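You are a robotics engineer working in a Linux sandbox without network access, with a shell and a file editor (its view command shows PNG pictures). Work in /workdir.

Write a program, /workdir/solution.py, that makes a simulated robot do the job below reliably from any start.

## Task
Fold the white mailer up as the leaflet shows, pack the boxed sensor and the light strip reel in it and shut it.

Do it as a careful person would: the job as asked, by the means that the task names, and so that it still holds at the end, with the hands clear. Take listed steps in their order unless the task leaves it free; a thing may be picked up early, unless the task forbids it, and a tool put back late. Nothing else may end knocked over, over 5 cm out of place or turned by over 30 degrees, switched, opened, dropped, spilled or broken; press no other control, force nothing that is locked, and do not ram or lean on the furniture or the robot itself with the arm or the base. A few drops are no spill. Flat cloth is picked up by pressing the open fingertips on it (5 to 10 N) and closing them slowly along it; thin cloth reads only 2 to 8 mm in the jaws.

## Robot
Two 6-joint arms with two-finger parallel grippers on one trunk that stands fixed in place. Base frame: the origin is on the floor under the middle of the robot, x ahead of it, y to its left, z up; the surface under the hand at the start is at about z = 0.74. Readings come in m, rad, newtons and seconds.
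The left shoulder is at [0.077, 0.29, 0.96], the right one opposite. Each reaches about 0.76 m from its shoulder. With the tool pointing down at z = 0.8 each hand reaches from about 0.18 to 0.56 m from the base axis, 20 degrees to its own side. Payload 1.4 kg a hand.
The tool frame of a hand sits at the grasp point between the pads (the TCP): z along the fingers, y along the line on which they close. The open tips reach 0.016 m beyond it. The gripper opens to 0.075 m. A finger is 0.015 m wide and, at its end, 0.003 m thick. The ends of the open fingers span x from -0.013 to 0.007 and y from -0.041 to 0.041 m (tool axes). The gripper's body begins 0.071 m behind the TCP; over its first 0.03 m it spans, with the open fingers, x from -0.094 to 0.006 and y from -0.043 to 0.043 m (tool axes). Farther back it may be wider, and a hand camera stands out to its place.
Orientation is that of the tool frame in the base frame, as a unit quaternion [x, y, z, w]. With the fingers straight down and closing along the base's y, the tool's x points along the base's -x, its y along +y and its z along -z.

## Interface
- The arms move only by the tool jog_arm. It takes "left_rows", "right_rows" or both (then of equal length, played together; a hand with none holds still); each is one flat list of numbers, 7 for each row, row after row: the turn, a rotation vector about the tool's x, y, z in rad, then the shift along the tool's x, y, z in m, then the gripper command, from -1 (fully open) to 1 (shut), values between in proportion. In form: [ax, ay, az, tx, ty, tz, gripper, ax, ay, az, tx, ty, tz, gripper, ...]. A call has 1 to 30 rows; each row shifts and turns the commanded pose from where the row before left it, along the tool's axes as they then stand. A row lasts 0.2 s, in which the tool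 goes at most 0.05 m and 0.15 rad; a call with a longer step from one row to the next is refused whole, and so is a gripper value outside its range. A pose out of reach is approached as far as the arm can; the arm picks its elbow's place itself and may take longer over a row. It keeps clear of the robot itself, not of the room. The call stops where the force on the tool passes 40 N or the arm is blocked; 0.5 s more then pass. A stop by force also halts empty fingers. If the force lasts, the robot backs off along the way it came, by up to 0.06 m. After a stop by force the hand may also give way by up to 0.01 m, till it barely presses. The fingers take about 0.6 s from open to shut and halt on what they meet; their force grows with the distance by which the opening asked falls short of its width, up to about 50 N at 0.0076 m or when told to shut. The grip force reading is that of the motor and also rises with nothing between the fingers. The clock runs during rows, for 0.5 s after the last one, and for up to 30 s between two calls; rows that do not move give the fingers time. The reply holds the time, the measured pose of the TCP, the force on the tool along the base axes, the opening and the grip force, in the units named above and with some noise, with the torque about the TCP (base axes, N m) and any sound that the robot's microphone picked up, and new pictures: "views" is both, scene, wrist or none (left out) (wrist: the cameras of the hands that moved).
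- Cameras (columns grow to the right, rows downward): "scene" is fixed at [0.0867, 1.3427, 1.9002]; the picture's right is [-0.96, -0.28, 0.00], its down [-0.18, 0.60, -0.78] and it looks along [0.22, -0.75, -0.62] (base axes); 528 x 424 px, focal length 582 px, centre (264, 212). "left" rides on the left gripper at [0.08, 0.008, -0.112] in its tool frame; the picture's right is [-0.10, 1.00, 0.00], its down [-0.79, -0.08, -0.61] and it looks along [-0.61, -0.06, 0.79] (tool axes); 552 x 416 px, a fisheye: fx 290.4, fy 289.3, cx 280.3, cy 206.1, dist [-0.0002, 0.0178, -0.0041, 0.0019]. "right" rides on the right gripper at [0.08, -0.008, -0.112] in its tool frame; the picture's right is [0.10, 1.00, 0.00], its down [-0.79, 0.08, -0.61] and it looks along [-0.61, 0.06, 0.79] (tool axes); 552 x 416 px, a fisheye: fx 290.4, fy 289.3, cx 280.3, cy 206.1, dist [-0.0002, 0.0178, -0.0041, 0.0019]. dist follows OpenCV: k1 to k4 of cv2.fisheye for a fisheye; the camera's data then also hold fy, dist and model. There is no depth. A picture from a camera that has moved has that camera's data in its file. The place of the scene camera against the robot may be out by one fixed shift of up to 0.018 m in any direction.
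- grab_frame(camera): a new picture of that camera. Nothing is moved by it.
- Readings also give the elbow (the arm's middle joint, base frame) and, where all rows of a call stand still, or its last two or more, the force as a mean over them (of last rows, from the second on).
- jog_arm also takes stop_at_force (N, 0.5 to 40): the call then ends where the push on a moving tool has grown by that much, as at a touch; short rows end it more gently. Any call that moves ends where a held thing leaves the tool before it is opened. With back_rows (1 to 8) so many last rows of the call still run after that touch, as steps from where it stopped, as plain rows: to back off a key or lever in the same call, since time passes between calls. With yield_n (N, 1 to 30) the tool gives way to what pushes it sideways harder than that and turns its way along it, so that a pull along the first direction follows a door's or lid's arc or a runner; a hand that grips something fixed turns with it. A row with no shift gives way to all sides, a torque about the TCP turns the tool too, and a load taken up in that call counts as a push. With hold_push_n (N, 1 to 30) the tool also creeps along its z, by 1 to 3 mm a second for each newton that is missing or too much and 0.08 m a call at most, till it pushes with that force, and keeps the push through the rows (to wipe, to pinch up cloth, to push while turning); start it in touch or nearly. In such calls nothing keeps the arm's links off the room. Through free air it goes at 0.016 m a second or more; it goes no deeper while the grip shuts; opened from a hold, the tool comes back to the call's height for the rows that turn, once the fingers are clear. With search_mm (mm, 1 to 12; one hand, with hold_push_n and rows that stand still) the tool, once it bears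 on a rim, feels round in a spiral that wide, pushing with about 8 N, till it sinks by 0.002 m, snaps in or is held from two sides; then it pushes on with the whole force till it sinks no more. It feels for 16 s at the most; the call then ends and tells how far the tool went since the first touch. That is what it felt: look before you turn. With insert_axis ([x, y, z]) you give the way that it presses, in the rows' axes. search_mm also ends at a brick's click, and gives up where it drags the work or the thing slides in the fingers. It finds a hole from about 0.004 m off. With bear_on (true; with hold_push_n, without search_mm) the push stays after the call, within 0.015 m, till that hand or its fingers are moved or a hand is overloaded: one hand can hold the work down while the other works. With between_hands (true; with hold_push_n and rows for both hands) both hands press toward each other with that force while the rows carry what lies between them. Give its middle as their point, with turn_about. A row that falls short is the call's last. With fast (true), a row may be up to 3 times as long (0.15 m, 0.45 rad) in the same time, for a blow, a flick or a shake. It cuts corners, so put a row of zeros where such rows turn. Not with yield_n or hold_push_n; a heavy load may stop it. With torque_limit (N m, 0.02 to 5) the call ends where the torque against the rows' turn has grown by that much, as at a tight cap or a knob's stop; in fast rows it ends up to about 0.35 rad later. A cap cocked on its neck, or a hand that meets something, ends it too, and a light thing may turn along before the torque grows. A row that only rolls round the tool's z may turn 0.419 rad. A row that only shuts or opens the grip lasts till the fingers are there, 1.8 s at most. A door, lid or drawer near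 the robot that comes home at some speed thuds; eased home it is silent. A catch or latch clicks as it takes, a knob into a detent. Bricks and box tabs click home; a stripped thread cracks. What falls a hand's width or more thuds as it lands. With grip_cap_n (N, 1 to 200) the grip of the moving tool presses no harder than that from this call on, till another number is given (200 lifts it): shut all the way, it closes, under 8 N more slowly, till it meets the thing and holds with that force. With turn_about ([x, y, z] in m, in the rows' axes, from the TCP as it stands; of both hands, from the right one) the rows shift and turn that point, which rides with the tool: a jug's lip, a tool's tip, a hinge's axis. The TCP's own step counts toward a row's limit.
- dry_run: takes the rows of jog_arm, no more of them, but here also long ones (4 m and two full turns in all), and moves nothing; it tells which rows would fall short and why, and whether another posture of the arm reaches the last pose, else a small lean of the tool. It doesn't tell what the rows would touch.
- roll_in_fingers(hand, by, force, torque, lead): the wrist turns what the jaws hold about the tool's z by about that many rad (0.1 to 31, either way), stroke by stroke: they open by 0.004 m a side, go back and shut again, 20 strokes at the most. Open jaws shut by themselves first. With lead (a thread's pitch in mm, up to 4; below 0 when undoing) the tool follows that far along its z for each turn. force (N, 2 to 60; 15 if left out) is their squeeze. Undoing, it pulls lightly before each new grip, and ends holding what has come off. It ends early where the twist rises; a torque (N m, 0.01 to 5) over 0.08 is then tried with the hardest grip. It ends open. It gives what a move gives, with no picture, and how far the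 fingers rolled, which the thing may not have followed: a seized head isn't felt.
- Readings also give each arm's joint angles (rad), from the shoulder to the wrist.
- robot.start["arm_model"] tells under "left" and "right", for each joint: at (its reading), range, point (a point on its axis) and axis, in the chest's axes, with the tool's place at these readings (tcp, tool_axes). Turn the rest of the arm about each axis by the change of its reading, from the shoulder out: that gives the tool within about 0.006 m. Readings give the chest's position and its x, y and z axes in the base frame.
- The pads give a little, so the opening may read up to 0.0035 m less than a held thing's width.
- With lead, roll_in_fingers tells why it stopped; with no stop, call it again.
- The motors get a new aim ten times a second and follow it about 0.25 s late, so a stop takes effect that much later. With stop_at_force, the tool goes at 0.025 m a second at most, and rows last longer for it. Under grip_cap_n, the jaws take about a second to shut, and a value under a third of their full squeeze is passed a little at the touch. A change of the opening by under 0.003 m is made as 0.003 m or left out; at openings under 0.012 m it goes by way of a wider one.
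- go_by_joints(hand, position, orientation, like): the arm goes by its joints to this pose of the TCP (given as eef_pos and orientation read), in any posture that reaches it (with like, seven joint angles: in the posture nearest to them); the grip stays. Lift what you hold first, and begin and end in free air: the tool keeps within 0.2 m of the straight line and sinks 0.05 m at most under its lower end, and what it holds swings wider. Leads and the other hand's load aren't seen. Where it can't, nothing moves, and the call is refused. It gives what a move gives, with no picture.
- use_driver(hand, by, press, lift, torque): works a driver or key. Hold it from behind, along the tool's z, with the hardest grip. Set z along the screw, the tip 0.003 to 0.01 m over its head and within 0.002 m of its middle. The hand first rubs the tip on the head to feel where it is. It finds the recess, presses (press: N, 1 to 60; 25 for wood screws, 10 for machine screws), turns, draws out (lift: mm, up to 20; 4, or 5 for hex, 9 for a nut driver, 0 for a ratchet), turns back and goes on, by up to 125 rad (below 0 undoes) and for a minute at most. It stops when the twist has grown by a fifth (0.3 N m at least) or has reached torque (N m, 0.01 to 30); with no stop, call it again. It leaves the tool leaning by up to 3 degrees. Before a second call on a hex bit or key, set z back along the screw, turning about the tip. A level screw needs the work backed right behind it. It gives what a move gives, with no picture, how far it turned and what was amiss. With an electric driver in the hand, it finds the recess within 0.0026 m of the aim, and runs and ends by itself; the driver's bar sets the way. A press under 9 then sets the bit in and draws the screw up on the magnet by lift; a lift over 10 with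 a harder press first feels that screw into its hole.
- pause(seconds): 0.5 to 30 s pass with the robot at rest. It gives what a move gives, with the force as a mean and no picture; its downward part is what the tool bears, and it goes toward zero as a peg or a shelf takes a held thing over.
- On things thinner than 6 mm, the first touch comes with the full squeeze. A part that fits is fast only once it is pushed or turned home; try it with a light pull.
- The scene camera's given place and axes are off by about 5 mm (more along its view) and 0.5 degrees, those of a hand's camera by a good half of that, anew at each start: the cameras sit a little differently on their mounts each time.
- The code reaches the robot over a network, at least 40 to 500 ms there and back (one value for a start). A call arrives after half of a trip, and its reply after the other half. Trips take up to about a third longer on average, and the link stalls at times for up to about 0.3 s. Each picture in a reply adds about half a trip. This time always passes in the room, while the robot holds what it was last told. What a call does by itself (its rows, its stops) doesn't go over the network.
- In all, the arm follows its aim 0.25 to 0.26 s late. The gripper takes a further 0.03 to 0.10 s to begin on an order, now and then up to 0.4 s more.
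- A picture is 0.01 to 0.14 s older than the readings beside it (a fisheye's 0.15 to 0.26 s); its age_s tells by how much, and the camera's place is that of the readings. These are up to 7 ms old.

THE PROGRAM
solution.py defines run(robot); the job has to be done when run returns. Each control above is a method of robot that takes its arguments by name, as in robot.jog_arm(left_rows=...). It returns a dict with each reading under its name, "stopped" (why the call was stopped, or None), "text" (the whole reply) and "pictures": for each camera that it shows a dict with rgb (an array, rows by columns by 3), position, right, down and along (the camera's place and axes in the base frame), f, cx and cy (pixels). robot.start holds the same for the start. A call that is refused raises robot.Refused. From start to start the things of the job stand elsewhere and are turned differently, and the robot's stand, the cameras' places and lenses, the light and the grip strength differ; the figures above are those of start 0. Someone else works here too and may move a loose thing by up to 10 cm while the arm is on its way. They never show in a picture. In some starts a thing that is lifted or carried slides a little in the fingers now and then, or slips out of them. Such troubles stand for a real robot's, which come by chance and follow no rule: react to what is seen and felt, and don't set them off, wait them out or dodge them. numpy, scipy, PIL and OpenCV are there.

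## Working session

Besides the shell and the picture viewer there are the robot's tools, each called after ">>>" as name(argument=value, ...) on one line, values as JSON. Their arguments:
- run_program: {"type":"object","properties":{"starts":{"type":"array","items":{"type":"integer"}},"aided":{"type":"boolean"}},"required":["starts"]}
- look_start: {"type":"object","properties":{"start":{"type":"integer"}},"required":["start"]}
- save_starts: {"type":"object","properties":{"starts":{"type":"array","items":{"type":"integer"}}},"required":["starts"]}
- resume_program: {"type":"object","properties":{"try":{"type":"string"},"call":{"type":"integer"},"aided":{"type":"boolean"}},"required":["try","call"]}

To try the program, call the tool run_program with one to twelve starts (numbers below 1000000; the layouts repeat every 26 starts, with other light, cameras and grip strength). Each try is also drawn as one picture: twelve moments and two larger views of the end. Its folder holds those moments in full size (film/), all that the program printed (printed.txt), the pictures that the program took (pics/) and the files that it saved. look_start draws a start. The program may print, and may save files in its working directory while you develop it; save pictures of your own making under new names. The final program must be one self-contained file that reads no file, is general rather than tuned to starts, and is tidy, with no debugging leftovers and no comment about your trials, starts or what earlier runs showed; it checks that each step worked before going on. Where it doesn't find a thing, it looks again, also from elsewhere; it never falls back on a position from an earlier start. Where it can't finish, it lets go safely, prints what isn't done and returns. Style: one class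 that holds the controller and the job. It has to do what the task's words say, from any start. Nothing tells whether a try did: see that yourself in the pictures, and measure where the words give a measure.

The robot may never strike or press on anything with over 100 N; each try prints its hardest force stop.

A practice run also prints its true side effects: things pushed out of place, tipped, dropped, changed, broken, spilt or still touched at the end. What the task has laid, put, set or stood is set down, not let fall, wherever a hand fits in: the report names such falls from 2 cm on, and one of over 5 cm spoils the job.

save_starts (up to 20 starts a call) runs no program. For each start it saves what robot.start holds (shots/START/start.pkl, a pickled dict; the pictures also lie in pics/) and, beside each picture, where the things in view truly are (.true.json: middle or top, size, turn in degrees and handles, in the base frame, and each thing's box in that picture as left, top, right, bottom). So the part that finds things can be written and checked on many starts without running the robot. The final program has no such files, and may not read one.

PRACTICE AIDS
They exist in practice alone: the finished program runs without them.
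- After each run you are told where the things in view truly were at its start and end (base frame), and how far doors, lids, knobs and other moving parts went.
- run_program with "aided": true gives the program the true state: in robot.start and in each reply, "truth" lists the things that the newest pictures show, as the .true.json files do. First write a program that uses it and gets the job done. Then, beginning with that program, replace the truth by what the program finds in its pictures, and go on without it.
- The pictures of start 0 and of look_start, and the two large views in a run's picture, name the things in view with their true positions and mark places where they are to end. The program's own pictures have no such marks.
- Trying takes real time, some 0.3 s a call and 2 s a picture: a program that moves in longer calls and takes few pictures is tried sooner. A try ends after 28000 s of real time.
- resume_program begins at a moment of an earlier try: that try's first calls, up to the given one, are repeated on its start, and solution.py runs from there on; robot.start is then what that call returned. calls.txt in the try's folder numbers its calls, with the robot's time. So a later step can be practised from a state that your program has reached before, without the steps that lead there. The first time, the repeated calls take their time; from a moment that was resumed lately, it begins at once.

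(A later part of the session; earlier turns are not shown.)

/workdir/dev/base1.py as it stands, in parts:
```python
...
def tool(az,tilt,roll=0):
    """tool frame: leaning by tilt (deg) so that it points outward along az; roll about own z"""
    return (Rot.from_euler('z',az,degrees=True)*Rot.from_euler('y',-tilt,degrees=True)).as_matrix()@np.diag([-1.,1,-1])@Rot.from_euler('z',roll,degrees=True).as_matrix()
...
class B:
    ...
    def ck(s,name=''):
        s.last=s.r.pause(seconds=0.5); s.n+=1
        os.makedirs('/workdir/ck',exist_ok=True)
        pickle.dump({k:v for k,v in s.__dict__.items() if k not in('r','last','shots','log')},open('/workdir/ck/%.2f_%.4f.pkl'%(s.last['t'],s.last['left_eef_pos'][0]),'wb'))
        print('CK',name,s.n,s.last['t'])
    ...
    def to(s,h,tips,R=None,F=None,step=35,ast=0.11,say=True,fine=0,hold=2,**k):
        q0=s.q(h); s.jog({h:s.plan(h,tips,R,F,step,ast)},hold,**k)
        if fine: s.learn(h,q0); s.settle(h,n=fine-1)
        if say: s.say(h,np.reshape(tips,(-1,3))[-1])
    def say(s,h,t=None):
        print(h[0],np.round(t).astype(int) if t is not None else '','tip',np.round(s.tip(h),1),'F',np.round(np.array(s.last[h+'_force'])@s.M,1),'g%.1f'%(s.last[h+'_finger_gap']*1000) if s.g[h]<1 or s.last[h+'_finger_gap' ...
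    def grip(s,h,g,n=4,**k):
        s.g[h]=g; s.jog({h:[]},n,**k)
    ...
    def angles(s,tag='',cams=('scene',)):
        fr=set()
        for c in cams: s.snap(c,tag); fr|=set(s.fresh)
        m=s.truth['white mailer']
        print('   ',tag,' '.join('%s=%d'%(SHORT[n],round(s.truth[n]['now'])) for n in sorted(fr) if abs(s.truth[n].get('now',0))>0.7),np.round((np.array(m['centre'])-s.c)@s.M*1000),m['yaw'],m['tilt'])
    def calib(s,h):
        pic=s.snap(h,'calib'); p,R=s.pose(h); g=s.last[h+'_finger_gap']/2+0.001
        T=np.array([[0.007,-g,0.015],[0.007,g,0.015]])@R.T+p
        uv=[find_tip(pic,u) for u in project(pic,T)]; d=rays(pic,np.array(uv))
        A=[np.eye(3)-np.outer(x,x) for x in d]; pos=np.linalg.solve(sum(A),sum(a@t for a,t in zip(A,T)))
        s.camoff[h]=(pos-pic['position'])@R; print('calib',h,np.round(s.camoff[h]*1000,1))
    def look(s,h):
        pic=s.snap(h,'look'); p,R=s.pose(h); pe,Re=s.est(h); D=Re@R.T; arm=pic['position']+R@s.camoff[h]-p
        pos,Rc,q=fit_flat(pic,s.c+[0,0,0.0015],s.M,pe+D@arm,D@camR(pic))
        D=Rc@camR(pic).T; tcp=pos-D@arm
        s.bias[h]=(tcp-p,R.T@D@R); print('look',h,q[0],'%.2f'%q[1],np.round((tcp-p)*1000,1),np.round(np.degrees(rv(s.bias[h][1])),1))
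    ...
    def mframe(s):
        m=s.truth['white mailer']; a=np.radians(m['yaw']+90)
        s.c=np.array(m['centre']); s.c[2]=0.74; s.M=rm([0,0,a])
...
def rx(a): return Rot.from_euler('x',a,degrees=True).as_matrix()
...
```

```bash
cd /workdir; ls; ls dev runs; cat dev/base1.py; cat dev/mk.sh
```

```text
ck
dev
pics
runs
shots
solution.py
start0
dev:
base0.py
base1.py
cam.py
flat.py
kin.py
kin0.py
lag.py
mk.sh
stiff.py
t1.py
view.py

runs:
002_start1
004_start13
005_start13
006_start11
007_start11
008_start11
009_start0
010_start0
011_start0
012_start0
013_start0
014_start0
015_start0
016_start0
017_start0
import pickle, time, os, glob
HANDS=('left','right')
TIP=np.array([0.001,0,0.016])
KP=np.array([80,80,80,10,10,10.])
def rv(R): return Rot.from_matrix(R).as_rotvec()
def rm(v): return Rot.from_rotvec(v).as_matrix()
def tool(az,tilt,roll=0):
    """tool frame: leaning by tilt (deg) so that it points outward along az; roll about own z"""
    return (Rot.from_euler('z',az,degrees=True)*Rot.from_euler('y',-tilt,degrees=True)).as_matrix()@np.diag([-1.,1,-1])@Rot.from_euler('z',roll,degrees=True).as_matrix()
def find_tip(pic,uv):
    img=pic['rgb'].astype(np.float32).mean(2); k=4; a=np.arange(-14,14,1/k)
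    g=np.stack(np.meshgrid(uv[0]+a,uv[1]+a),-1); v=cv2.remap(img,g[...,0].astype(np.float32),g[...,1].astype(np.float32),cv2.INTER_CUBIC)
    lo,hi=np.percentile(v,2),np.percentile(v,70); m=(v<(lo+hi)/2).astype(np.uint8)
    n,lab=cv2.connectedComponents(m); ids=lab[-1][lab[-1]>0]
    if not len(ids): return None
    pts=g[lab==np.bincount(ids).argmax()]; top=pts[:,1].min()
    return pts[pts[:,1]<top+3].mean(0)
class B:
    def __init__(s, robot):
        s.r=robot; s.last=robot.start; s.g={'left':-1,'right':-1}; s.shots=[]; s.log=[]; s.n=0
        s.cmd={h:s.pose(h) for h in HANDS}; s.want=dict(s.cmd); s.truth={}; s.bias={h:(np.zeros(3),np.eye(3)) for h in HANDS}
        s.band={h:np.array([[-8,-16,-20,-15,-12,-10],[8,20,12,15,12,10]])/1000 for h in HANDS}
        s.dir={h:np.zeros(6,int) for h in HANDS}; s.camoff={h:np.zeros(3) for h in HANDS}; s.F={h:np.zeros(3) for h in HANDS}; s.Rw={}; s.pt={h:TIP for h in HANDS}
        if s.last['t']>0:
            f=min(glob.glob('/workdir/ck/*.pkl'),key=lambda f:(round(abs(float(f[12:].split('_')[0])-s.last['t'])*0.01+abs(float(f[12:-4].split('_')[1])-s.last['left_eef_pos'][0]),3),-os.path.getmtime(f))); print(f)
            s.__dict__.update(pickle.load(open(f,'rb')))
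        s.note(s.last)
    def ck(s,name=''):
        s.last=s.r.pause(seconds=0.5); s.n+=1
        os.makedirs('/workdir/ck',exist_ok=True)
        pickle.dump({k:v for k,v in s.__dict__.items() if k not in('r','last','shots','log')},open('/workdir/ck/%.2f_%.4f.pkl'%(s.last['t'],s.last['left_eef_pos'][0]),'wb'))
        print('CK',name,s.n,s.last['t'])
    def note(s,r):
        s.fresh=[]
        for t in r.get('truth',[]) or []:
            n=t['name'].replace('white mailer ',''); s.truth[n]=t; s.fresh.append(n)
    def pose(s,h):
        return np.array(s.last[h+'_eef_pos']), Rot.from_quat(s.last[h+'_orientation']).as_matrix()
    def q(s,h): return np.array(s.last[h+'_joint angles'])[[0,1,3,4,5,6]]
    def est(s,h):
        p,R=s.pose(h); dp,dR=s.bias[h]; return p+dp,R@dR
    def tip(s,h):
        p,R=s.est(h); return (p+R@s.pt[h]-s.c)@s.M*1000
    def rows(s,h,ways,step=0.035,ast=0.11,F=None):
        p,R=s.want[h]; out=[]; q0=s.q(h); pts=[]
        for p1,R1 in ways:
            p1=np.array(p1,float); v=rv(R.T@R1)
            n=int(max(1,np.ceil(np.linalg.norm(p1-p)/step),np.ceil(np.linalg.norm(v)/ast)))
            pts+=[(p+(p1-p)*i/n,R@rm(v*i/n)) for i in range(1,n+1)]; p,R=p1,R1
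        F0=s.F[h]; F=F0 if F is None else np.array(F,float); s.F[h]=F
        if F0.any() or F.any(): q0=ik(h,*s.want[h])[0]
        s.want[h]=(p,R); worst=9
        for i,(p,R) in enumerate(pts):
            q,m=ik(h,p,R); worst=min(worst,m)
            s.dir[h]=np.where(q-q0>0.001,1,np.where(q-q0<-0.001,0,s.dir[h])); q0=np.where(abs(q-q0)>0.001,q,q0)
            pf,Rf,P,A=fk(h,q); f=F0+(F-F0)*(i+1)/len(pts)
            qc=q+s.band[h][s.dir[h],range(6)]+np.cross(A,pf+Rf@s.pt[h]-P)@f/KP
            pc,Rc,_,_=fk(h,np.clip(qc,LIM[:,0]+0.005,LIM[:,1]-0.005)); pc=pc+p-pf; p0,R0=s.cmd[h]; v=rv(R0.T@Rc)
            n=int(max(1,np.ceil(np.linalg.norm(pc-p0)/0.049),np.ceil(np.linalg.norm(v)/0.148)))
            for k in range(n): out.append([*(v/n),*((pc-p0)/n@(R0@rm(v*k/n))),s.g[h]])
            s.cmd[h]=(pc,Rc)
        if worst<0.02: print('IK!',h,p,q,worst)
        return out
    def jog(s,rows,hold=0,**k):
        n=max(len(r) for r in rows.values())+hold
        rows={h:r+[[0,0,0,0,0,0,s.g[h]]]*(n-len(r)) for h,r in rows.items()}
        for i in range(0,n,30):
            s.last=s.r.jog_arm(**{h+'_rows':[float(x) for x in np.ravel(r[i:i+30])] for h,r in rows.items()},**k); s.n+=1
            s.log.append(({k:v for k,v in s.last.items() if k not in('pictures','truth')},dict(s.cmd)))
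            x=[l for l in s.last['text'].split('\n') if not l.startswith(('left_','right_','t:','chest','pictures')) and 'joints allow' not in l]
            if x: print('   !!',x)
    def go(s,h,p,R=None,**k):
        s.jog({h:s.rows(h,[(p,s.want[h][1] if R is None else R)])},**k)
    def learn(s,h,q0):
        q=s.q(h); lag=ik(h,*s.cmd[h])[0]-q
        for j in range(6):
            d=s.dir[h][j]; sg=2*d-1
            if (q[j]-q0[j])*sg>0.0015: s.band[h][d,j]+=0.6*(lag[j]-s.band[h][d,j])
            elif (ik(h,*s.want[h])[0][j]-q[j])*sg>0.002: s.band[h][d,j]+=sg*0.002
    def settle(s,h,tol=1.2,n=4):
        for i in range(n):
            p,R=s.pose(h); pw,Rw=s.want[h]
            if np.linalg.norm(p+R@s.pt[h]-pw-Rw@s.pt[h])<tol/1000: break
            q0=s.q(h); s.jog({h:s.rows(h,[s.want[h]])},hold=2); s.learn(h,q0)
    def read_of(s,h,tip,R):
        R=s.M@R; p=s.c+s.M@np.array(tip,float)/1000-R@s.pt[h]; dp,dR=s.bias[h]
        return p-dp,R@dR.T
    def plan(s,h,tips,R=None,F=None,step=35,ast=0.11):
        if np.ndim(tips)==1: tips=[tips]
        if R is None: R=s.Rw[h]
        Rs=R if np.ndim(R)==3 else [R]*len(tips); s.Rw[h]=Rs[-1]
        return s.rows(h,[s.read_of(h,t,Q) for t,Q in zip(tips,Rs)],step/1000,ast,None if F is None else s.M@F)
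    def to(s,h,tips,R=None,F=None,step=35,ast=0.11,say=True,fine=0,hold=2,**k):
        q0=s.q(h); s.jog({h:s.plan(h,tips,R,F,step,ast)},hold,**k)
        if fine: s.learn(h,q0); s.settle(h,n=fine-1)
        if say: s.say(h,np.reshape(tips,(-1,3))[-1])
    def say(s,h,t=None):
        print(h[0],np.round(t).astype(int) if t is not None else '','tip',np.round(s.tip(h),1),'F',np.round(np.array(s.last[h+'_force'])@s.M,1),'g%.1f'%(s.last[h+'_finger_gap']*1000) if s.g[h]<1 or s.last[h+'_finger_gap']>0.0005 else '')
    def grip(s,h,g,n=4,**k):
        s.g[h]=g; s.jog({h:[]},n,**k)
    def snap(s,cam,tag=''):
        r=s.r.grab_frame(camera=cam); s.note(r); s.n+=1
        s.shots.append(dict(tag=tag,cam=cam,pic=r['pictures'][cam],read={k:v for k,v in s.last.items() if k not in('pictures',)},truth=dict(s.truth),fresh=s.fresh,cmd=dict(s.cmd),bias=dict(s.bias),camoff=dict(s.camoff),c=getattr(s,'c',None),M=getattr(s,'M',None)))
        return r['pictures'][cam]
    def angles(s,tag='',cams=('scene',)):
        fr=set()
        for c in cams: s.snap(c,tag); fr|=set(s.fresh)
        m=s.truth['white mailer']
        print('   ',tag,' '.join('%s=%d'%(SHORT[n],round(s.truth[n]['now'])) for n in sorted(fr) if abs(s.truth[n].get('now',0))>0.7),np.round((np.array(m['centre'])-s.c)@s.M*1000),m['yaw'],m['tilt'])
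    def calib(s,h):
        pic=s.snap(h,'calib'); p,R=s.pose(h); g=s.last[h+'_finger_gap']/2+0.001
        T=np.array([[0.007,-g,0.015],[0.007,g,0.015]])@R.T+p
        uv=[find_tip(pic,u) for u in project(pic,T)]; d=rays(pic,np.array(uv))
        A=[np.eye(3)-np.outer(x,x) for x in d]; pos=np.linalg.solve(sum(A),sum(a@t for a,t in zip(A,T)))
        s.camoff[h]=(pos-pic['position'])@R; print('calib',h,np.round(s.camoff[h]*1000,1))
    def look(s,h):
        pic=s.snap(h,'look'); p,R=s.pose(h); pe,Re=s.est(h); D=Re@R.T; arm=pic['position']+R@s.camoff[h]-p
        pos,Rc,q=fit_flat(pic,s.c+[0,0,0.0015],s.M,pe+D@arm,D@camR(pic))
        D=Rc@camR(pic).T; tcp=pos-D@arm
        s.bias[h]=(tcp-p,R.T@D@R); print('look',h,q[0],'%.2f'%q[1],np.round((tcp-p)*1000,1),np.round(np.degrees(rv(s.bias[h][1])),1))
    def save(s): pickle.dump(s.shots,open('shots.pkl','wb')); pickle.dump(s.log,open('log.pkl','wb'))
    def mframe(s):
        m=s.truth['white mailer']; a=np.radians(m['yaw']+90)
        s.c=np.array(m['centre']); s.c[2]=0.74; s.M=rm([0,0,a])
SHORT={'front wall':'F','back wall':'B','lid':'LID','tuck flap':'TUCK'}
for a in HANDS:
    for n,k in (('front ear','fe'),('back ear','be'),('outer wall','o'),('wall top','t'),('inner wall','i'),('lid wing','w')): SHORT[a+' '+n]=a[0].upper()+k
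def run(robot):
    b=B(robot)
    try: exp(b)
    finally: b.save()
def ry(a): return Rot.from_euler('y',a,degrees=True).as_matrix()
def rx(a): return Rot.from_euler('x',a,degrees=True).as_matrix()
def rz(a): return Rot.from_euler('z',a,degrees=True).as_matrix()
#!/bin/bash
# mk.sh < experiment
cd /workdir; cat dev/kin.py dev/cam.py dev/flat.py dev/base1.py - > solution.py
```

```bash
cd /workdir; cat dev/kin.py dev/cam.py dev/flat.py dev/view.py; cat shots/0/pics/*scene*.true.json 2>/dev/null | head -c 3000; ls shots/0 shots/0/pics
```

```text
import numpy as np
from scipy.spatial.transform import Rotation as Rot, Slerp
np.set_printoptions(precision=4, suppress=True, linewidth=200)
LIM=np.array([[-2.583,3.019],[-1.536,2.059],[0.035,3.054],[-1.536,1.536],[0.035,3.107],[-2.059,2.059]])
L1=0.264; L2=np.hypot(0.245,0.06); A2=np.arctan2(0.06,0.245)
def ik(h,p,R):
    """joints (6) and margin to limits; R 3x3"""
    sg=1 if h=='left' else -1
    W=p-0.1663*R[:,2]-0.044*R[:,0]-np.array([0.06,0.3*sg,0.96])
    az=np.arctan2(W[1],W[0]); c,s=np.cos(az),np.sin(az)
    Rz=np.array([[c,s,0],[-s,c,0],[0,0,1]]); Q=Rz@R; z=Q[:,2]
    side=np.arcsin(np.clip(z[1],-1,1))
    pitch=np.arctan2(-z[0],-z[2])
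    r=np.hypot(W[0],W[1])-0.02+0.0741*np.sin(pitch); u=W[2]+0.0741*np.cos(pitch)
    d=np.hypot(r,u); cc=(d*d-L1*L1-L2*L2)/(2*L1*L2)
    e=np.arccos(np.clip(cc,-1,1))
    q1=np.arctan2(r,u)-np.arctan2(L2*np.sin(e),L1+L2*np.cos(e))
    q2=e+A2; q3=pitch+np.pi-q1-q2
    M=(Rot.from_rotvec([0,pitch,0])*Rot.from_rotvec([side,0,0])).as_matrix().T@Q
    roll=np.arctan2(-M[1,0],-M[0,0])
    q=np.array([-sg*az,q1,q2,q3,np.pi/2+sg*side,sg*roll])
    m=min((q-LIM[:,0]).min(),(LIM[:,1]-q).min(),e-0.1 if cc<1 else -0.1-(d-L1-L2)*10)
    return q,m
def fk(h,q):
    sg=1 if h=='left' else -1
    P=np.array([[0.06,0.3*sg,0.96],[0.08,0.3*sg,0.96],[0.08,0.3*sg,1.224],[0.325,0.3*sg,1.284],[0.325,0.3*sg,1.21],[0.325,0.3*sg,1.17]])
    A=np.array([[0,0,-sg],[0,1,0],[0,1,0],[0,1,0],[sg,0,0],[0,0,sg]],float)
    ref=np.array([0,0,np.pi/2,np.pi/2,np.pi/2,0])
    R=np.eye(3); t=np.zeros(3); PP=[];AA=[]
    for i in range(6):
        PP.append(R@P[i]+t);AA.append(R@A[i])
        Q=Rot.from_rotvec(A[i]*(q[i]-ref[i])).as_matrix()
        t=R@(P[i]-Q@P[i])+t; R=R@Q
    return R@np.array([0.281,0.3*sg,1.0437])+t,R@np.diag([-1.,1,-1]),np.array(PP),np.array(AA)
def frame(z,x):
    z=np.array(z,float);z/=np.linalg.norm(z);x=np.array(x,float);x-=z*(x@z);x/=np.linalg.norm(x)
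    return np.c_[x,np.cross(z,x),z]
import numpy as np, cv2
def camR(pic):
    R=np.c_[pic['right'],pic['down'],pic['along']]; u,_,v=np.linalg.svd(R); return u@v
def project(pic,P,pos=None,R=None):
    R=camR(pic) if R is None else R; pos=pic['position'] if pos is None else pos
    c=(np.asarray(P)-pos)@R
    if pic.get('model')=='fisheye':
        r=np.hypot(c[...,0],c[...,1])+1e-12; th=np.arctan2(r,c[...,2]); k=pic['dist']; t2=th*th
        d=th*(1+t2*(k[0]+t2*(k[1]+t2*(k[2]+t2*k[3]))))/r
        return np.stack([pic['cx']+pic['f']*d*c[...,0],pic['cy']+pic['fy']*d*c[...,1]],-1)
    z=np.maximum(c[...,2],1e-3)
    return np.stack([pic['cx']+pic['f']*c[...,0]/z,pic['cy']+pic['f']*c[...,1]/z],-1)
def rays(pic,uv,R=None):
    R=camR(pic) if R is None else R; uv=np.asarray(uv,float)
    x=(uv[...,0]-pic['cx'])/pic['f']; y=(uv[...,1]-pic['cy'])/pic.get('fy',pic['f'])
    if pic.get('model')=='fisheye':
        d=np.hypot(x,y)+1e-12; th=d.copy(); k=pic['dist']
        for _ in range(8):
            t2=th*th; th=d/(1+t2*(k[0]+t2*(k[1]+t2*(k[2]+t2*k[3]))))
        c=np.stack([np.sin(th)*x/d,np.sin(th)*y/d,np.cos(th)],-1)
    else:
        c=np.stack([x,y,np.ones_like(x)],-1); c/=np.linalg.norm(c,axis=-1,keepdims=True)
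    return c@R.T
def ortho(pic,o,u,v,ur,vr,res,pos=None,R=None):
    a=np.arange(ur[0],ur[1],res); b=np.arange(vr[0],vr[1],res)
    P=o+a[None,:,None]*u+b[:,None,None]*v
    m=project(pic,P,pos,R).astype(np.float32)
    return cv2.remap(pic['rgb'],m[...,0],m[...,1],cv2.INTER_CUBIC)
def grid(im,ur,vr,res,step=0.01):
    im=im.copy()
    for x in np.arange(np.ceil(ur[0]/step),ur[1]/step):
        X=int(round((x*step-ur[0])/res)); 
        im[::4,min(X,im.shape[1]-1)]=(255,0,0) if x%5==0 else (0,160,255)
        if x%2==0: cv2.putText(im,'%d'%round(x*step*1000),(X-8,10),0,0.35,(255,255,0),1)
    for y in np.arange(np.ceil(vr[0]/step),vr[1]/step):
        Y=int(round((y*step-vr[0])/res)); im[min(Y,im.shape[0]-1),::4]=(255,0,0) if y%5==0 else (0,160,255)
        if y%2==0: cv2.putText(im,'%d'%round(y*step*1000),(0,Y+4),0,0.35,(255,255,0),1)
    return im
HALF=np.array([(-108.5,0),(-110,5.5),(-113.5,9),(-119,10.5),(-119,90),(-117.5,90.5),(-114.5,118),(-101,141.5),(-62,141.5),(-59.5,138),
 (-57.5,141),(-57.5,156.5),(-53.5,156.5),(-50.5,223.5),(-41,223.5),(-40,225.5),(-20,225.5),(-19,223.5),(19,223.5),(20,225.5),(40,225.5),(41,223.5),(50.5,223.5),(53.5,156.5),(57.5,156.5),(57.5,141),
 (59.5,138),(62,141.5),(101,141.5),(114.5,118),(117.5,90.5),(119.8,90),(120,82),(122,84),(127,100),(137,114),(150,126),(168,136),(205,136),(221,83),(229.5,83),(229.5,77.5),(268,77.5),(277,75),(284,68.5),(286.5,59.5),(286.5,0)])/1000
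def flat_samples(H=None,step=0.004):
    H=HALF if H is None else H
    P=[];N=[];I=[]
    segs=[(H[i],H[i+1],i) for i in range(len(H)-1)]
    for sx in (-1,1):
        x0,x1,y0,y1=sx*0.030-0.0115,sx*0.030+0.0115,0.0843,0.0883
        q=np.array([(x0,y0),(x1,y0),(x1,y1),(x0,y1)])
        segs+=[(q[i],q[(i+1)%4],-1) for i in range(4)]
    for a,b,i in segs:
        L=np.linalg.norm(b-a)
        if L<0.0035: continue
        n=max(1,int(L/step)); d=(b-a)/L
        for k in range(n):
            f=(k+0.5)/n; p=a+(b-a)*f
            for sy in (1,-1):
                P.append([p[0],p[1]*sy,0]); N.append([-d[1],d[0]*sy,0]); I.append((i,f,sy))
    return np.array(P),np.array(N),I
def sample(img,uv):
    return cv2.remap(img,uv[...,0].astype(np.float32),uv[...,1].astype(np.float32),cv2.INTER_LINEAR,borderMode=cv2.BORDER_REPLICATE)
def fit_flat(pic,c,M,pos=None,R=None,H=None,ranges=(25,18,12,8,5,3,3),full=False):
    """camera pose against a flat blank with known frame"""
    P,N,I=flat_samples(H); P=P@M.T+c; N=N@M.T
    pos=np.array(pic['position'] if pos is None else pos,float); R=camR(pic) if R is None else R
    img=cv2.GaussianBlur(pic['rgb'][...,0].astype(np.float32),(0,0),0.7); hh,ww=img.shape
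    white=np.percentile(img,95); pos0,R0=pos.copy(),R.copy()
    for rg in ranges:
        facing=((pos-P)*N).sum(1)>0
        Q=P+np.where(facing,-0.0015,0.0015)[:,None]*M[:,2]
        T=np.cross(M[:,2],N)
        uv=project(pic,Q,pos,R); t=project(pic,Q+T*1e-3,pos,R)-uv; n=np.c_[t[:,1],-t[:,0]]; n/=np.linalg.norm(n,axis=1)[:,None]
        n*=np.sign(((project(pic,Q+N*1e-3,pos,R)-uv)*n).sum(1))[:,None]
        s=np.arange(-rg-2,rg+2.1,0.5); pr=sample(img,uv[:,None]+s[None,:,None]*n[:,None])
        g=pr[:,:-4]-pr[:,4:]; s2=s[2:-2]; k=np.clip(g.argmax(1),1,len(s2)-2); r=np.arange(len(k))
        den=g[r,k-1]-2*g[r,k]+g[r,k+1]; off=s2[k]+0.5*np.clip(0.5*(g[r,k-1]-g[r,k+1])/np.minimum(den,-1e-6),-1,1)
        ok=(uv[:,0]>4)&(uv[:,0]<ww-5)&(uv[:,1]>4)&(uv[:,1]<hh-5)&(g[r,k]>0.15*white)&(abs(off)<rg)
        tgt=uv+off[:,None]*n
        for it in range(4):
            uv=project(pic,Q,pos,R); e=((tgt-uv)*n).sum(1)
            J=np.zeros((len(Q),6))
            for j in range(3):
                d=np.eye(3)[j]*1e-4
                J[:,j]=((project(pic,Q,pos+d,R)-uv)*n).sum(1)/1e-4
                J[:,3+j]=((project(pic,Q,pos,Rot.from_rotvec(d).as_matrix()@R)-uv)*n).sum(1)/1e-4
            w=ok/(1+(e/max(0.5,rg/4))**2)
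            pri=np.diag([1/0.01**2]*3+[1/0.05**2]*3)*(1+rg*rg/4)
            x0=np.r_[pos0-pos,Rot.from_matrix(R0@R.T).as_rotvec()]
            x=np.linalg.solve(J.T@(J*w[:,None])+pri,J.T@(w*e)+pri@x0)
            pos=pos+x[:3]; R=Rot.from_rotvec(x[3:]).as_matrix()@R
    e=((tgt-project(pic,Q,pos,R))*n).sum(1)
    if full: return pos,R,dict(e=e,ok=ok,J=J,n=n,Q=Q,N=N,I=I,facing=facing,tgt=tgt)
    return pos,R,(int((ok&(abs(e)<1)).sum()),float(np.median(abs(e[ok]))) if ok.any() else 9)
import sys,pickle,cv2,numpy as np,glob
# usage: view.py run idx-range cols scale
run=glob.glob('/workdir/runs/%s*'%sys.argv[1])[0]
S=pickle.load(open(run+'/shots.pkl','rb'))
idx=eval('np.r_[%s]'%sys.argv[2]) if len(sys.argv)>2 and sys.argv[2]!='all' else range(len(S))
cols=int(sys.argv[3]) if len(sys.argv)>3 else 3
sc=float(sys.argv[4]) if len(sys.argv)>4 else 1
ims=[]
for i in idx:
    if i>=len(S): continue
    im=S[i]['pic']['rgb'][:,:,::-1].copy()
    im=(255*(im/255.)**0.7).astype(np.uint8)
    im=cv2.resize(im,(int(552*sc),int(416*sc)),interpolation=cv2.INTER_AREA if sc<1 else cv2.INTER_CUBIC)
    cv2.putText(im,'%d %s %s'%(i,S[i]['cam'][0],S[i]['tag']),(4,14),0,0.5,(0,255,255),1,cv2.LINE_AA); ims.append(im)
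while len(ims)%cols: ims.append(ims[0]*0)
cv2.imwrite('/tmp/m.png',np.vstack([np.hstack(ims[i:i+cols]) for i in range(0,len(ims),cols)]))
print(len(S))
{"time_s": 0.0, "things": [{"name": "white mailer", "centre": [0.457, 0.024, 0.741], "size": [0.186, 0.113, 0.003], "yaw": -88.0, "tilt": 0, "foot_top_z": [0.74, 0.743], "box": [244, 204, 295, 248]}, {"name": "boxed sensor", "centre": [0.363, 0.357, 0.749], "size": [0.08, 0.05, 0.019], "yaw": 161.0, "tilt": 0, "foot_top_z": [0.74, 0.759], "box": [252, 295, 288, 324]}, {"name": "white mailer inside", "top": [0.461, 0.024, 0.743], "size": [0.142, 0.086], "yaw": -88.0}, {"name": "light strip reel", "centre": [0.363, -0.216, 0.748], "size": [0.056, 0.056, 0.017], "yaw": 54.0, "tilt": 0, "foot_top_z": [0.74, 0.757], "box": [320, 178, 326, 191]}, {"name": "white mailer left front ear", "centre": [0.366, 0.135, 0.741], "handles": [[0.369, 0.155, 0.741]], "moves": "turns", "axis": [1.0, 0.04, 0.0], "pivot": [0.365, 0.11, 0.741], "now": -0.0, "shut_open": [90.0, 0.0], "box": [279, 248, 302, 263]}, {"name": "white mailer front wall", "centre": [0.369, 0.02, 0.741], "moves": "turns", "axis": [-0.04, 1.0, 0.0], "pivot": [0.401, 0.021, 0.741], "now": 0.0, "shut_open": [90.0, 0.0], "box": [282, 210, 314, 251]}, {"name": "white mailer left outer wall", "centre": [0.452, 0.148, 0.741], "moves": "turns", "axis": [1.0, 0.04, 0.0], "pivot": [0.453, 0.117, 0.741], "now": -0.0, "shut_open": [90.0, 0.0], "box": [238, 242, 282, 263]}, {"name": "white mailer left wall top", "centre": [0.451, 0.183, 0.741], "moves": "turns", "axis": [1.0, 0.04, 0.0], "pivot": [0.451, 0.18, 0.741], "now": 0.0, "shut_open": [90.0, 0.0], "box": [239, 256, 276, 264]}, {"name": "white mailer left inner wall", "centre": [0.449, 0.218, 0.741], "handles": [[0.449, 0.241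, 0.741]], "moves": "turns", "axis": [1.0, 0.04, 0.0], "pivot": [0.451, 0.187, 0.741], "now": 0.0, "shut_open": [90.0, 0.0], "box": [234, 258, 275, 279]}, {"name": "white mailer left back ear", "centre": [0.539, 0.142, 0.741], "handles": [[0.535, 0.161, 0.741]], "moves": "turns", "axis": [1.0, 0.04, 0.0], "pivot": [0.542, 0.117, 0.741], "now": 0.0, "shut_open": [90.0, 0.0], "box": [223, 238, 244, 253]}, {"name": "white mailer right front ear", "centre": [0.375, -0.095, 0.741], "handles": [[0.38, -0.114, 0.741]], "moves": "turns", "axis": [-1.0, -0.04, 0.0], "pivot": [0.372, -0.07, 0.741], "now": -0.0, "shut_open": [90.0, 0.0], "box": [296, 205, 315, 213]}, {"name": "white mailer back wall", "centre": [0.545, 0.027, 0.741], "moves": "turns", "axis": [0.04, -1.0, 0.0], "pivot": [0.514, 0.026, 0.741], "now": -0.0, "shut_open": [90.0, 0.0], "box": [224, 202, 260, 241]}, {"name": "white mailer right outer wall", "centre": [0.462, -0.101, 0.741], "moves": "turns", "axis": [-1.0, -0.04, 0.0], "pivot": [0.461, -0.07, 0.741], "now": -0.0, "shut_open": [90.0, 0.0], "box": [260, 192, 297, 209]}, {"name": "white mailer right wall top", "centre": [0.463, -0.136, 0.741], "moves": "turns", "axis": [-1.0, -0.04, 0.0], "pivot": [0.463, -0.133, 0.741], "now": 0.0, "shut_open": [90.0, 0.0]}, {"name": "white mailer left lid wing", "centre": [0.628, 0shots/0:
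pics
start.pkl

shots/0/pics:
000_left.json
000_left.png
000_left.true.json
000_right.json
000_right.png
000_right.true.json
000_scene.json
000_scene.png
000_scene.true.json
```

View /workdir/start0/pics/000_scene.png

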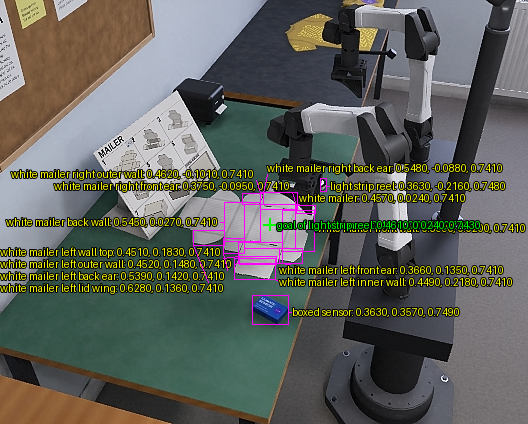

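```bash
cd /workdir; python3 -c "
import json,numpy as np
seen={}
for c in ('scene','left','right'):
    for t in json.load(open('shots/0/pics/000_%s.true.json'%c))['things']: seen[t['name']]=t
m=seen['white mailer'];c=np.array(m['centre']);a=np.radians(m['yaw']+90);M=np.array([[np.cos(a),-np.sin(a),0],[np.sin(a),np.cos(a),0],[0,0,1]])
for n,t in seen.items():
    print(n,{k:(np.round((np.array(v)-c)@M*1000).tolist() if k in('handles','pivot','centre') else v) for k,v in t.items() if k not in('name','box','moves','axis','now')})
"; sed -n '/^def exp/,$p' solution.py; ls pics | head; ls runs/017_start0
```

```text
white mailer {'centre': [0.0, 0.0, 0.0], 'size': [0.186, 0.113, 0.003], 'yaw': -88.0, 'tilt': 0, 'foot_top_z': [0.74, 0.743]}
boxed sensor {'centre': [-82.0, 336.0, 8.0], 'size': [0.08, 0.05, 0.019], 'yaw': 161.0, 'tilt': 0, 'foot_top_z': [0.74, 0.759]}
white mailer inside {'top': [0.461, 0.024, 0.743], 'size': [0.142, 0.086], 'yaw': -88.0}
light strip reel {'centre': [-102.0, -237.0, 7.0], 'size': [0.056, 0.056, 0.017], 'yaw': 54.0, 'tilt': 0, 'foot_top_z': [0.74, 0.757]}
white mailer left front ear {'centre': [-87.0, 114.0, 0.0], 'handles': [[-83.0, 134.0, 0.0]], 'pivot': [-89.0, 89.0, 0.0], 'shut_open': [90.0, 0.0]}
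white mailer front wall {'centre': [-88.0, -1.0, 0.0], 'pivot': [-56.0, -1.0, 0.0], 'shut_open': [90.0, 0.0]}
white mailer left outer wall {'centre': [-1.0, 124.0, 0.0], 'pivot': [-1.0, 93.0, 0.0], 'shut_open': [90.0, 0.0]}
white mailer left wall top {'centre': [-0.0, 159.0, 0.0], 'pivot': [-1.0, 156.0, 0.0], 'shut_open': [90.0, 0.0]}
white mailer left inner wall {'centre': [-1.0, 194.0, 0.0], 'handles': [[-0.0, 217.0, 0.0]], 'pivot': [-0.0, 163.0, 0.0], 'shut_open': [90.0, 0.0]}
white mailer left back ear {'centre': [86.0, 115.0, 0.0], 'handles': [[83.0, 134.0, 0.0]], 'pivot': [88.0, 90.0, 0.0], 'shut_open': [90.0, 0.0]}
white mailer right front ear {'centre': [-86.0, -116.0, 0.0], 'handles': [[-82.0, -135.0, 0.0]], 'pivot': [-88.0, -91.0, 0.0], 'shut_open': [90.0, 0.0]}
white mailer back wall {'centre': [88.0, -0.0, 0.0], 'pivot': [57.0, 0.0, 0.0], 'shut_open': [90.0, 0.0]}
white mailer right outer wall {'centre': [1.0, -125.0, 0.0], 'pivot': [1.0, -94.0, 0.0], 'shut_open': [90.0, 0.0]}
white mailer right wall top {'centre': [0.0, -160.0, 0.0], 'pivot': [1.0, -157.0, 0.0], 'shut_open': [90.0, 0.0]}
white mailer left lid wing {'centre': [175.0, 106.0, 0.0], 'handles': [[186.0, 129.0, 0.0]], 'pivot': [173.0, 82.0, 0.0], 'shut_open': [90.0, 0.0]}
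white mailer right back ear {'centre': [87.0, -115.0, 0.0], 'handles': [[83.0, -134.0, 0.0]], 'pivot': [89.0, -90.0, 0.0], 'shut_open': [90.0, 0.0]}
def exp(b):
    b.angles('',('left',)); last=0
    for i in range(16):
        e,a=edge(b); d=np.array([0,np.cos(a),np.sin(a)]); n=np.array([0,-d[2],d[1]]); print('edge',e.round(1),np.degrees(a).round())
        if a<last-0.1: break
        last=a
        t=b.tip('left'); w=t+12*n+[0,-14,0]-3*d
        b.to('left',w,rx(-20+min(np.degrees(a)*0.6,35))@tool(0,0),step=3,hold=1); b.angles('',('left',))
        if b.truth['left outer wall']['now']>70: break
    b.ck()
calls.txt
film
film.png
log.pkl
pics
printed.txt
shots.pkl
solution.py
```

```bash
cd /workdir; sed -n '/^def exp/,$p' runs/015_start0/solution.py; cat runs/015_start0/printed.txt | head -40
```

```text
def exp(b):
    b.to('left',[-100,100,60],tool(-45,5),say=False)
    b.to('right',[30,-70,25],F=[0,0,0],say=False)
    b.angles('',('right',)); b.mframe()
    b.to('right',[0,-60,15],tool(50,20),fine=2); b.look('right'); b.to('right',[0,-60,10],fine=2); b.to('right',[0,-60,5],F=[0,0,-10])
    b.pt['left']=np.array([0.003,0.0375,0.016])
    b.to('left',[0,230,30],rx(-20)@tool(0,0),fine=2); b.look('left')
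    b.to('left',[0,229,6],fine=3,say=False)
    b.to('left',[0,229,0],step=2)
    b.ck()
    for lean,pre in ((20,20),(20,35),(40,15)):
        print('---',lean,pre)
        b.to('left',[0,232,20],rx(-lean)@tool(0,0),fine=2,say=False); b.look('left')
        b.to('left',[0,229,6],fine=3,say=False)
        b.to('left',[0,229,0],step=2)
        b.to('left',[0,223-pre,0.5],step=3)
        for z in (5,10,15,25):
            b.to('left',[0,223-pre,z],step=2); b.angles('z%d'%z,('left',))
        if abs(b.truth['left inner wall']['centre'][2]-0.741)>0.005: break
    b.ck()
/workdir/ck/175.90_0.3807.pkl
      [13.  5.  2.] -95.0 0
r [  0 -60  15] tip [  0.6 -59.6  13.3] F [-0.8 -0.8 -0.9] 
look right 230 0.24 [ 1.5 -9.9 -4.4] [ 1.4  3.6 -0.7]
r [  0 -60  10] tip [  0.2 -58.9  10. ] F [ 2.7  1.7 -0.3] 
r [  0 -60   5] tip [ -4.5 -62.6   2.5] F [-1.3 -0.2 12.7] 
l [  0 230  30] tip [ -0.6 230.5  30.5] F [-4.   0.   0.7] g75.1
look left 253 0.33 [2.3 0.3 0.3] [-1.7  2.2  1. ]
l [  0 229   0] tip [  1.  229.7   2.2] F [-0.6  0.3  3.8] g74.9
CK  133 203.5
--- 20 20
look left 259 0.31 [ 1.9 -0.4 -1.2] [-1.8  2.2  0.9]
l [  0 229   0] tip [  0.2 229.1   0.8] F [-3.1  0.2  2.6] g74.9
l [  0 203   0] tip [  1.7 221.1   2.4] F [ 2.7  2.8 -0.7] g75.1
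l [  0 203   5] tip [  1.6 220.8   4.4] F [-0.3  3.9 -0.9] g75.1
    z5  [0. 0. 1.] -95.0 0
l [  0 203  10] tip [  1.4 221.    8.3] F [ 0.7  3.4 -1.4] g75.1
    z10 Lo=2 [0. 0. 1.] -95.0 0
l [  0 203  15] tip [  1.1 220.5  12.8] F [-0.3  2.6 -1.4] g75.1
    z15 Li=1 Lo=3 Lt=2 [0. 0. 1.] -95.0 0
l [  0 203  25] tip [  0.9 219.5  21.9] F [ 0.   1.9 -0.8] g75.1
    z25 Li=3 Lo=5 Lt=3 [0. 0. 1.] -95.0 0
CK  149 227.4
```

```bash
cd /workdir; dev/mk.sh <<'E'
def gv(mm): return 1-2*mm/75.
def exp(b):
    b.angles('',('left',)); b.mframe(); h='left'
    b.to(h,[-60,0,120],tool(0,0),say=False); b.look(h); b.calib(h); b.look(h)
    b.grip(h,gv(66)); g=b.last[h+'_finger_gap']; print(g)
    b.pt[h]=np.array([0.001,-g/2,0.016])
    b.to(h,[-82,82,40],rx(-1)@tool(0,0),fine=2); b.look(h)
    b.to(h,[-82,82,10],fine=3); b.look(h); b.to(h,[-82,82,8],fine=3)
    b.to(h,[-82,82,2],step=2); print(b.last[h+'_wrist_torque'])
    b.to(h,[-82,82,2],F=[0,0,-14],step=2); print(b.last[h+'_wrist_torque'])
    b.angles('down',(h,))
    b.ck()
    b.grip(h,1,8,grip_cap_n=7); b.say(h); print(b.last[h+'_finger_force'],b.last[h+'_wrist_torque'])
    b.angles('pinch',(h,))
    b.pt[h]=np.array([0.001,-b.last[h+'_finger_gap']/2,0.016])
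    for a in (5,10,20,30,40):
        b.to(h,[-82,82,2],rx(a)@tool(0,0),ast=0.04); b.angles('a%d'%a,(h,)); print(b.last[h+'_finger_force'])
        if b.last[h+'_finger_gap']<0.02: break
    b.ck()
E
```

```text
(no output)
```

>>> run_program(starts=[0], aided=true)

```text
start 0: the program crashed; ended at 1 s after 1 calls; force stops 0; side effects: none; picture: runs/018_start0/film.png
truly, at the start (base frame, m): white mailer middle [0.457, 0.024, 0.741], turned -88.0 degrees; boxed sensor middle [0.363, 0.357, 0.749], turned 161.0 degrees; white mailer inside top [0.461, 0.024, 0.743], turned -88.0 degrees; light strip reel middle [0.363, -0.216, 0.748], turned 54.0 degrees; white mailer left front ear middle [0.366, 0.135, 0.741], turned to -0.0 degrees (shut 90.0, open 0.0); white mailer front wall middle [0.369, 0.02, 0.741], turned to 0.0 degrees (shut 90.0, open 0.0); white mailer left outer wall middle [0.452, 0.148, 0.741], turned to -0.0 degrees (shut 90.0, open 0.0); white mailer left wall top middle [0.451, 0.183, 0.741], turned to 0.0 degrees (shut 90.0, open 0.0); white mailer left inner wall middle [0.449, 0.218, 0.741], turned to 0.0 degrees (shut 90.0, open 0.0); white mailer left back ear middle [0.539, 0.142, 0.741], turned to 0.0 degrees (shut 90.0, open 0.0); white mailer right front ear middle [0.375, -0.095, 0.741], turned to -0.0 degrees (shut 90.0, open 0.0); white mailer back wall middle [0.545, 0.027, 0.741], turned to -0.0 degrees (shut 90.0, open 0.0); white mailer right outer wall middle [0.462, -0.101, 0.741], turned to -0.0 degrees (shut 90.0, open 0.0); white mailer right wall top middle [0.463, -0.136, 0.741], turned to 0.0 degrees (shut 90.0, open 0.0); white mailer left lid wing middle [0.628, 0.136, 0.741], turned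 to 0.0 degrees (shut 90.0, open 0.0); white mailer right back ear middle [0.548, -0.088, 0.741], turned to 0.0 degrees (shut 90.0, open 0.0)
truly, at the end (base frame, m): white mailer middle [0.457, 0.024, 0.741], turned -88.0 degrees; boxed sensor middle [0.363, 0.357, 0.749], turned 161.0 degrees; white mailer inside top [0.461, 0.024, 0.743], turned -88.0 degrees; light strip reel middle [0.363, -0.216, 0.748], turned 54.0 degrees; white mailer left front ear middle [0.366, 0.135, 0.741], turned to -0.0 degrees (shut 90.0, open 0.0); white mailer front wall middle [0.369, 0.02, 0.741], turned to 0.0 degrees (shut 90.0, open 0.0); white mailer left outer wall middle [0.452, 0.148, 0.741], turned to -0.0 degrees (shut 90.0, open 0.0); white mailer left wall top middle [0.451, 0.183, 0.741], turned to 0.0 degrees (shut 90.0, open 0.0); white mailer left inner wall middle [0.449, 0.218, 0.741], turned to 0.0 degrees (shut 90.0, open 0.0); white mailer left back ear middle [0.539, 0.142, 0.741], turned to 0.0 degrees (shut 90.0, open 0.0); white mailer right front ear middle [0.375, -0.095, 0.741], turned to -0.0 degrees (shut 90.0, open 0.0); white mailer back wall middle [0.545, 0.027, 0.741], turned to -0.0 degrees (shut 90.0, open 0.0); white mailer right outer wall middle [0.462, -0.101, 0.741], turned to -0.0 degrees (shut 90.0, open 0.0); white mailer right wall top middle [0.463, -0.136, 0.741], turned to 0.0 degrees (shut 90.0, open 0.0); white mailer left lid wing middle [0.628, 0.136, 0.741], turned to 0.0 degrees (shut 90.0, open 0.0); white mailer right back ear middle [0.548, -0.088, 0.741], turned to 0.0 degrees (shut 90.0, open 0.0)
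truly, parts that move: white mailer left front ear turns from 90 (shut) to 0 (open) degrees: -0 at the start, -0 to -0 on the way, -0 at the end; white mailer front wall turns from 90 (shut) to 0 (open) degrees: 0 at the start, 0 to 0 on the way, 0 at the end; white mailer left outer wall turns from 90 (shut) to 0 (open) degrees: -0 at the start, -0 to -0 on the way, -0 at the end; white mailer left wall top turns from 90 (shut) to 0 (open) degrees: 0 at the start, 0 to 0 on the way, 0 at the end; white mailer left inner wall turns from 90 (shut) to 0 (open) degrees: 0 at the start, 0 to 0 on the way, 0 at the end; white mailer left back ear turns from 90 (shut) to 0 (open) degrees: 0 at the start, 0 to 0 on the way, 0 at the end; white mailer right front ear turns from 90 (shut) to 0 (open) degrees: -0 at the start, -0 to -0 on the way, -0 at the end; white mailer back wall turns from 90 (shut) to 0 (open) degrees: -0 at the start, -0 to -0 on the way, -0 at the end
Traceback (most recent call last):
  File "solution.py", line 259, in run
    try: exp(b)
         ~~~^^^
  File "solution.py", line 266, in exp
    b.angles('',('left',)); b.mframe(); h='left'
    ~~~~~~~~^^^^^^^^^^^^^^
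  File "solution.py", line 238, in angles
    print('   ',tag,' '.join('%s=%d'%(SHORT[n],round(s.truth[n]['now'])) for n in sorted(fr) if abs(s.truth[n].get('now',0))>0.7),np.round((np.array(m['centre'])-s.c)@s.M*1000),m['yaw'],m['tilt'])
                                                                                                                                                                  ^^^
AttributeError: 'B' object has no attribute 'c'. Did you mean: 'ck'?
```

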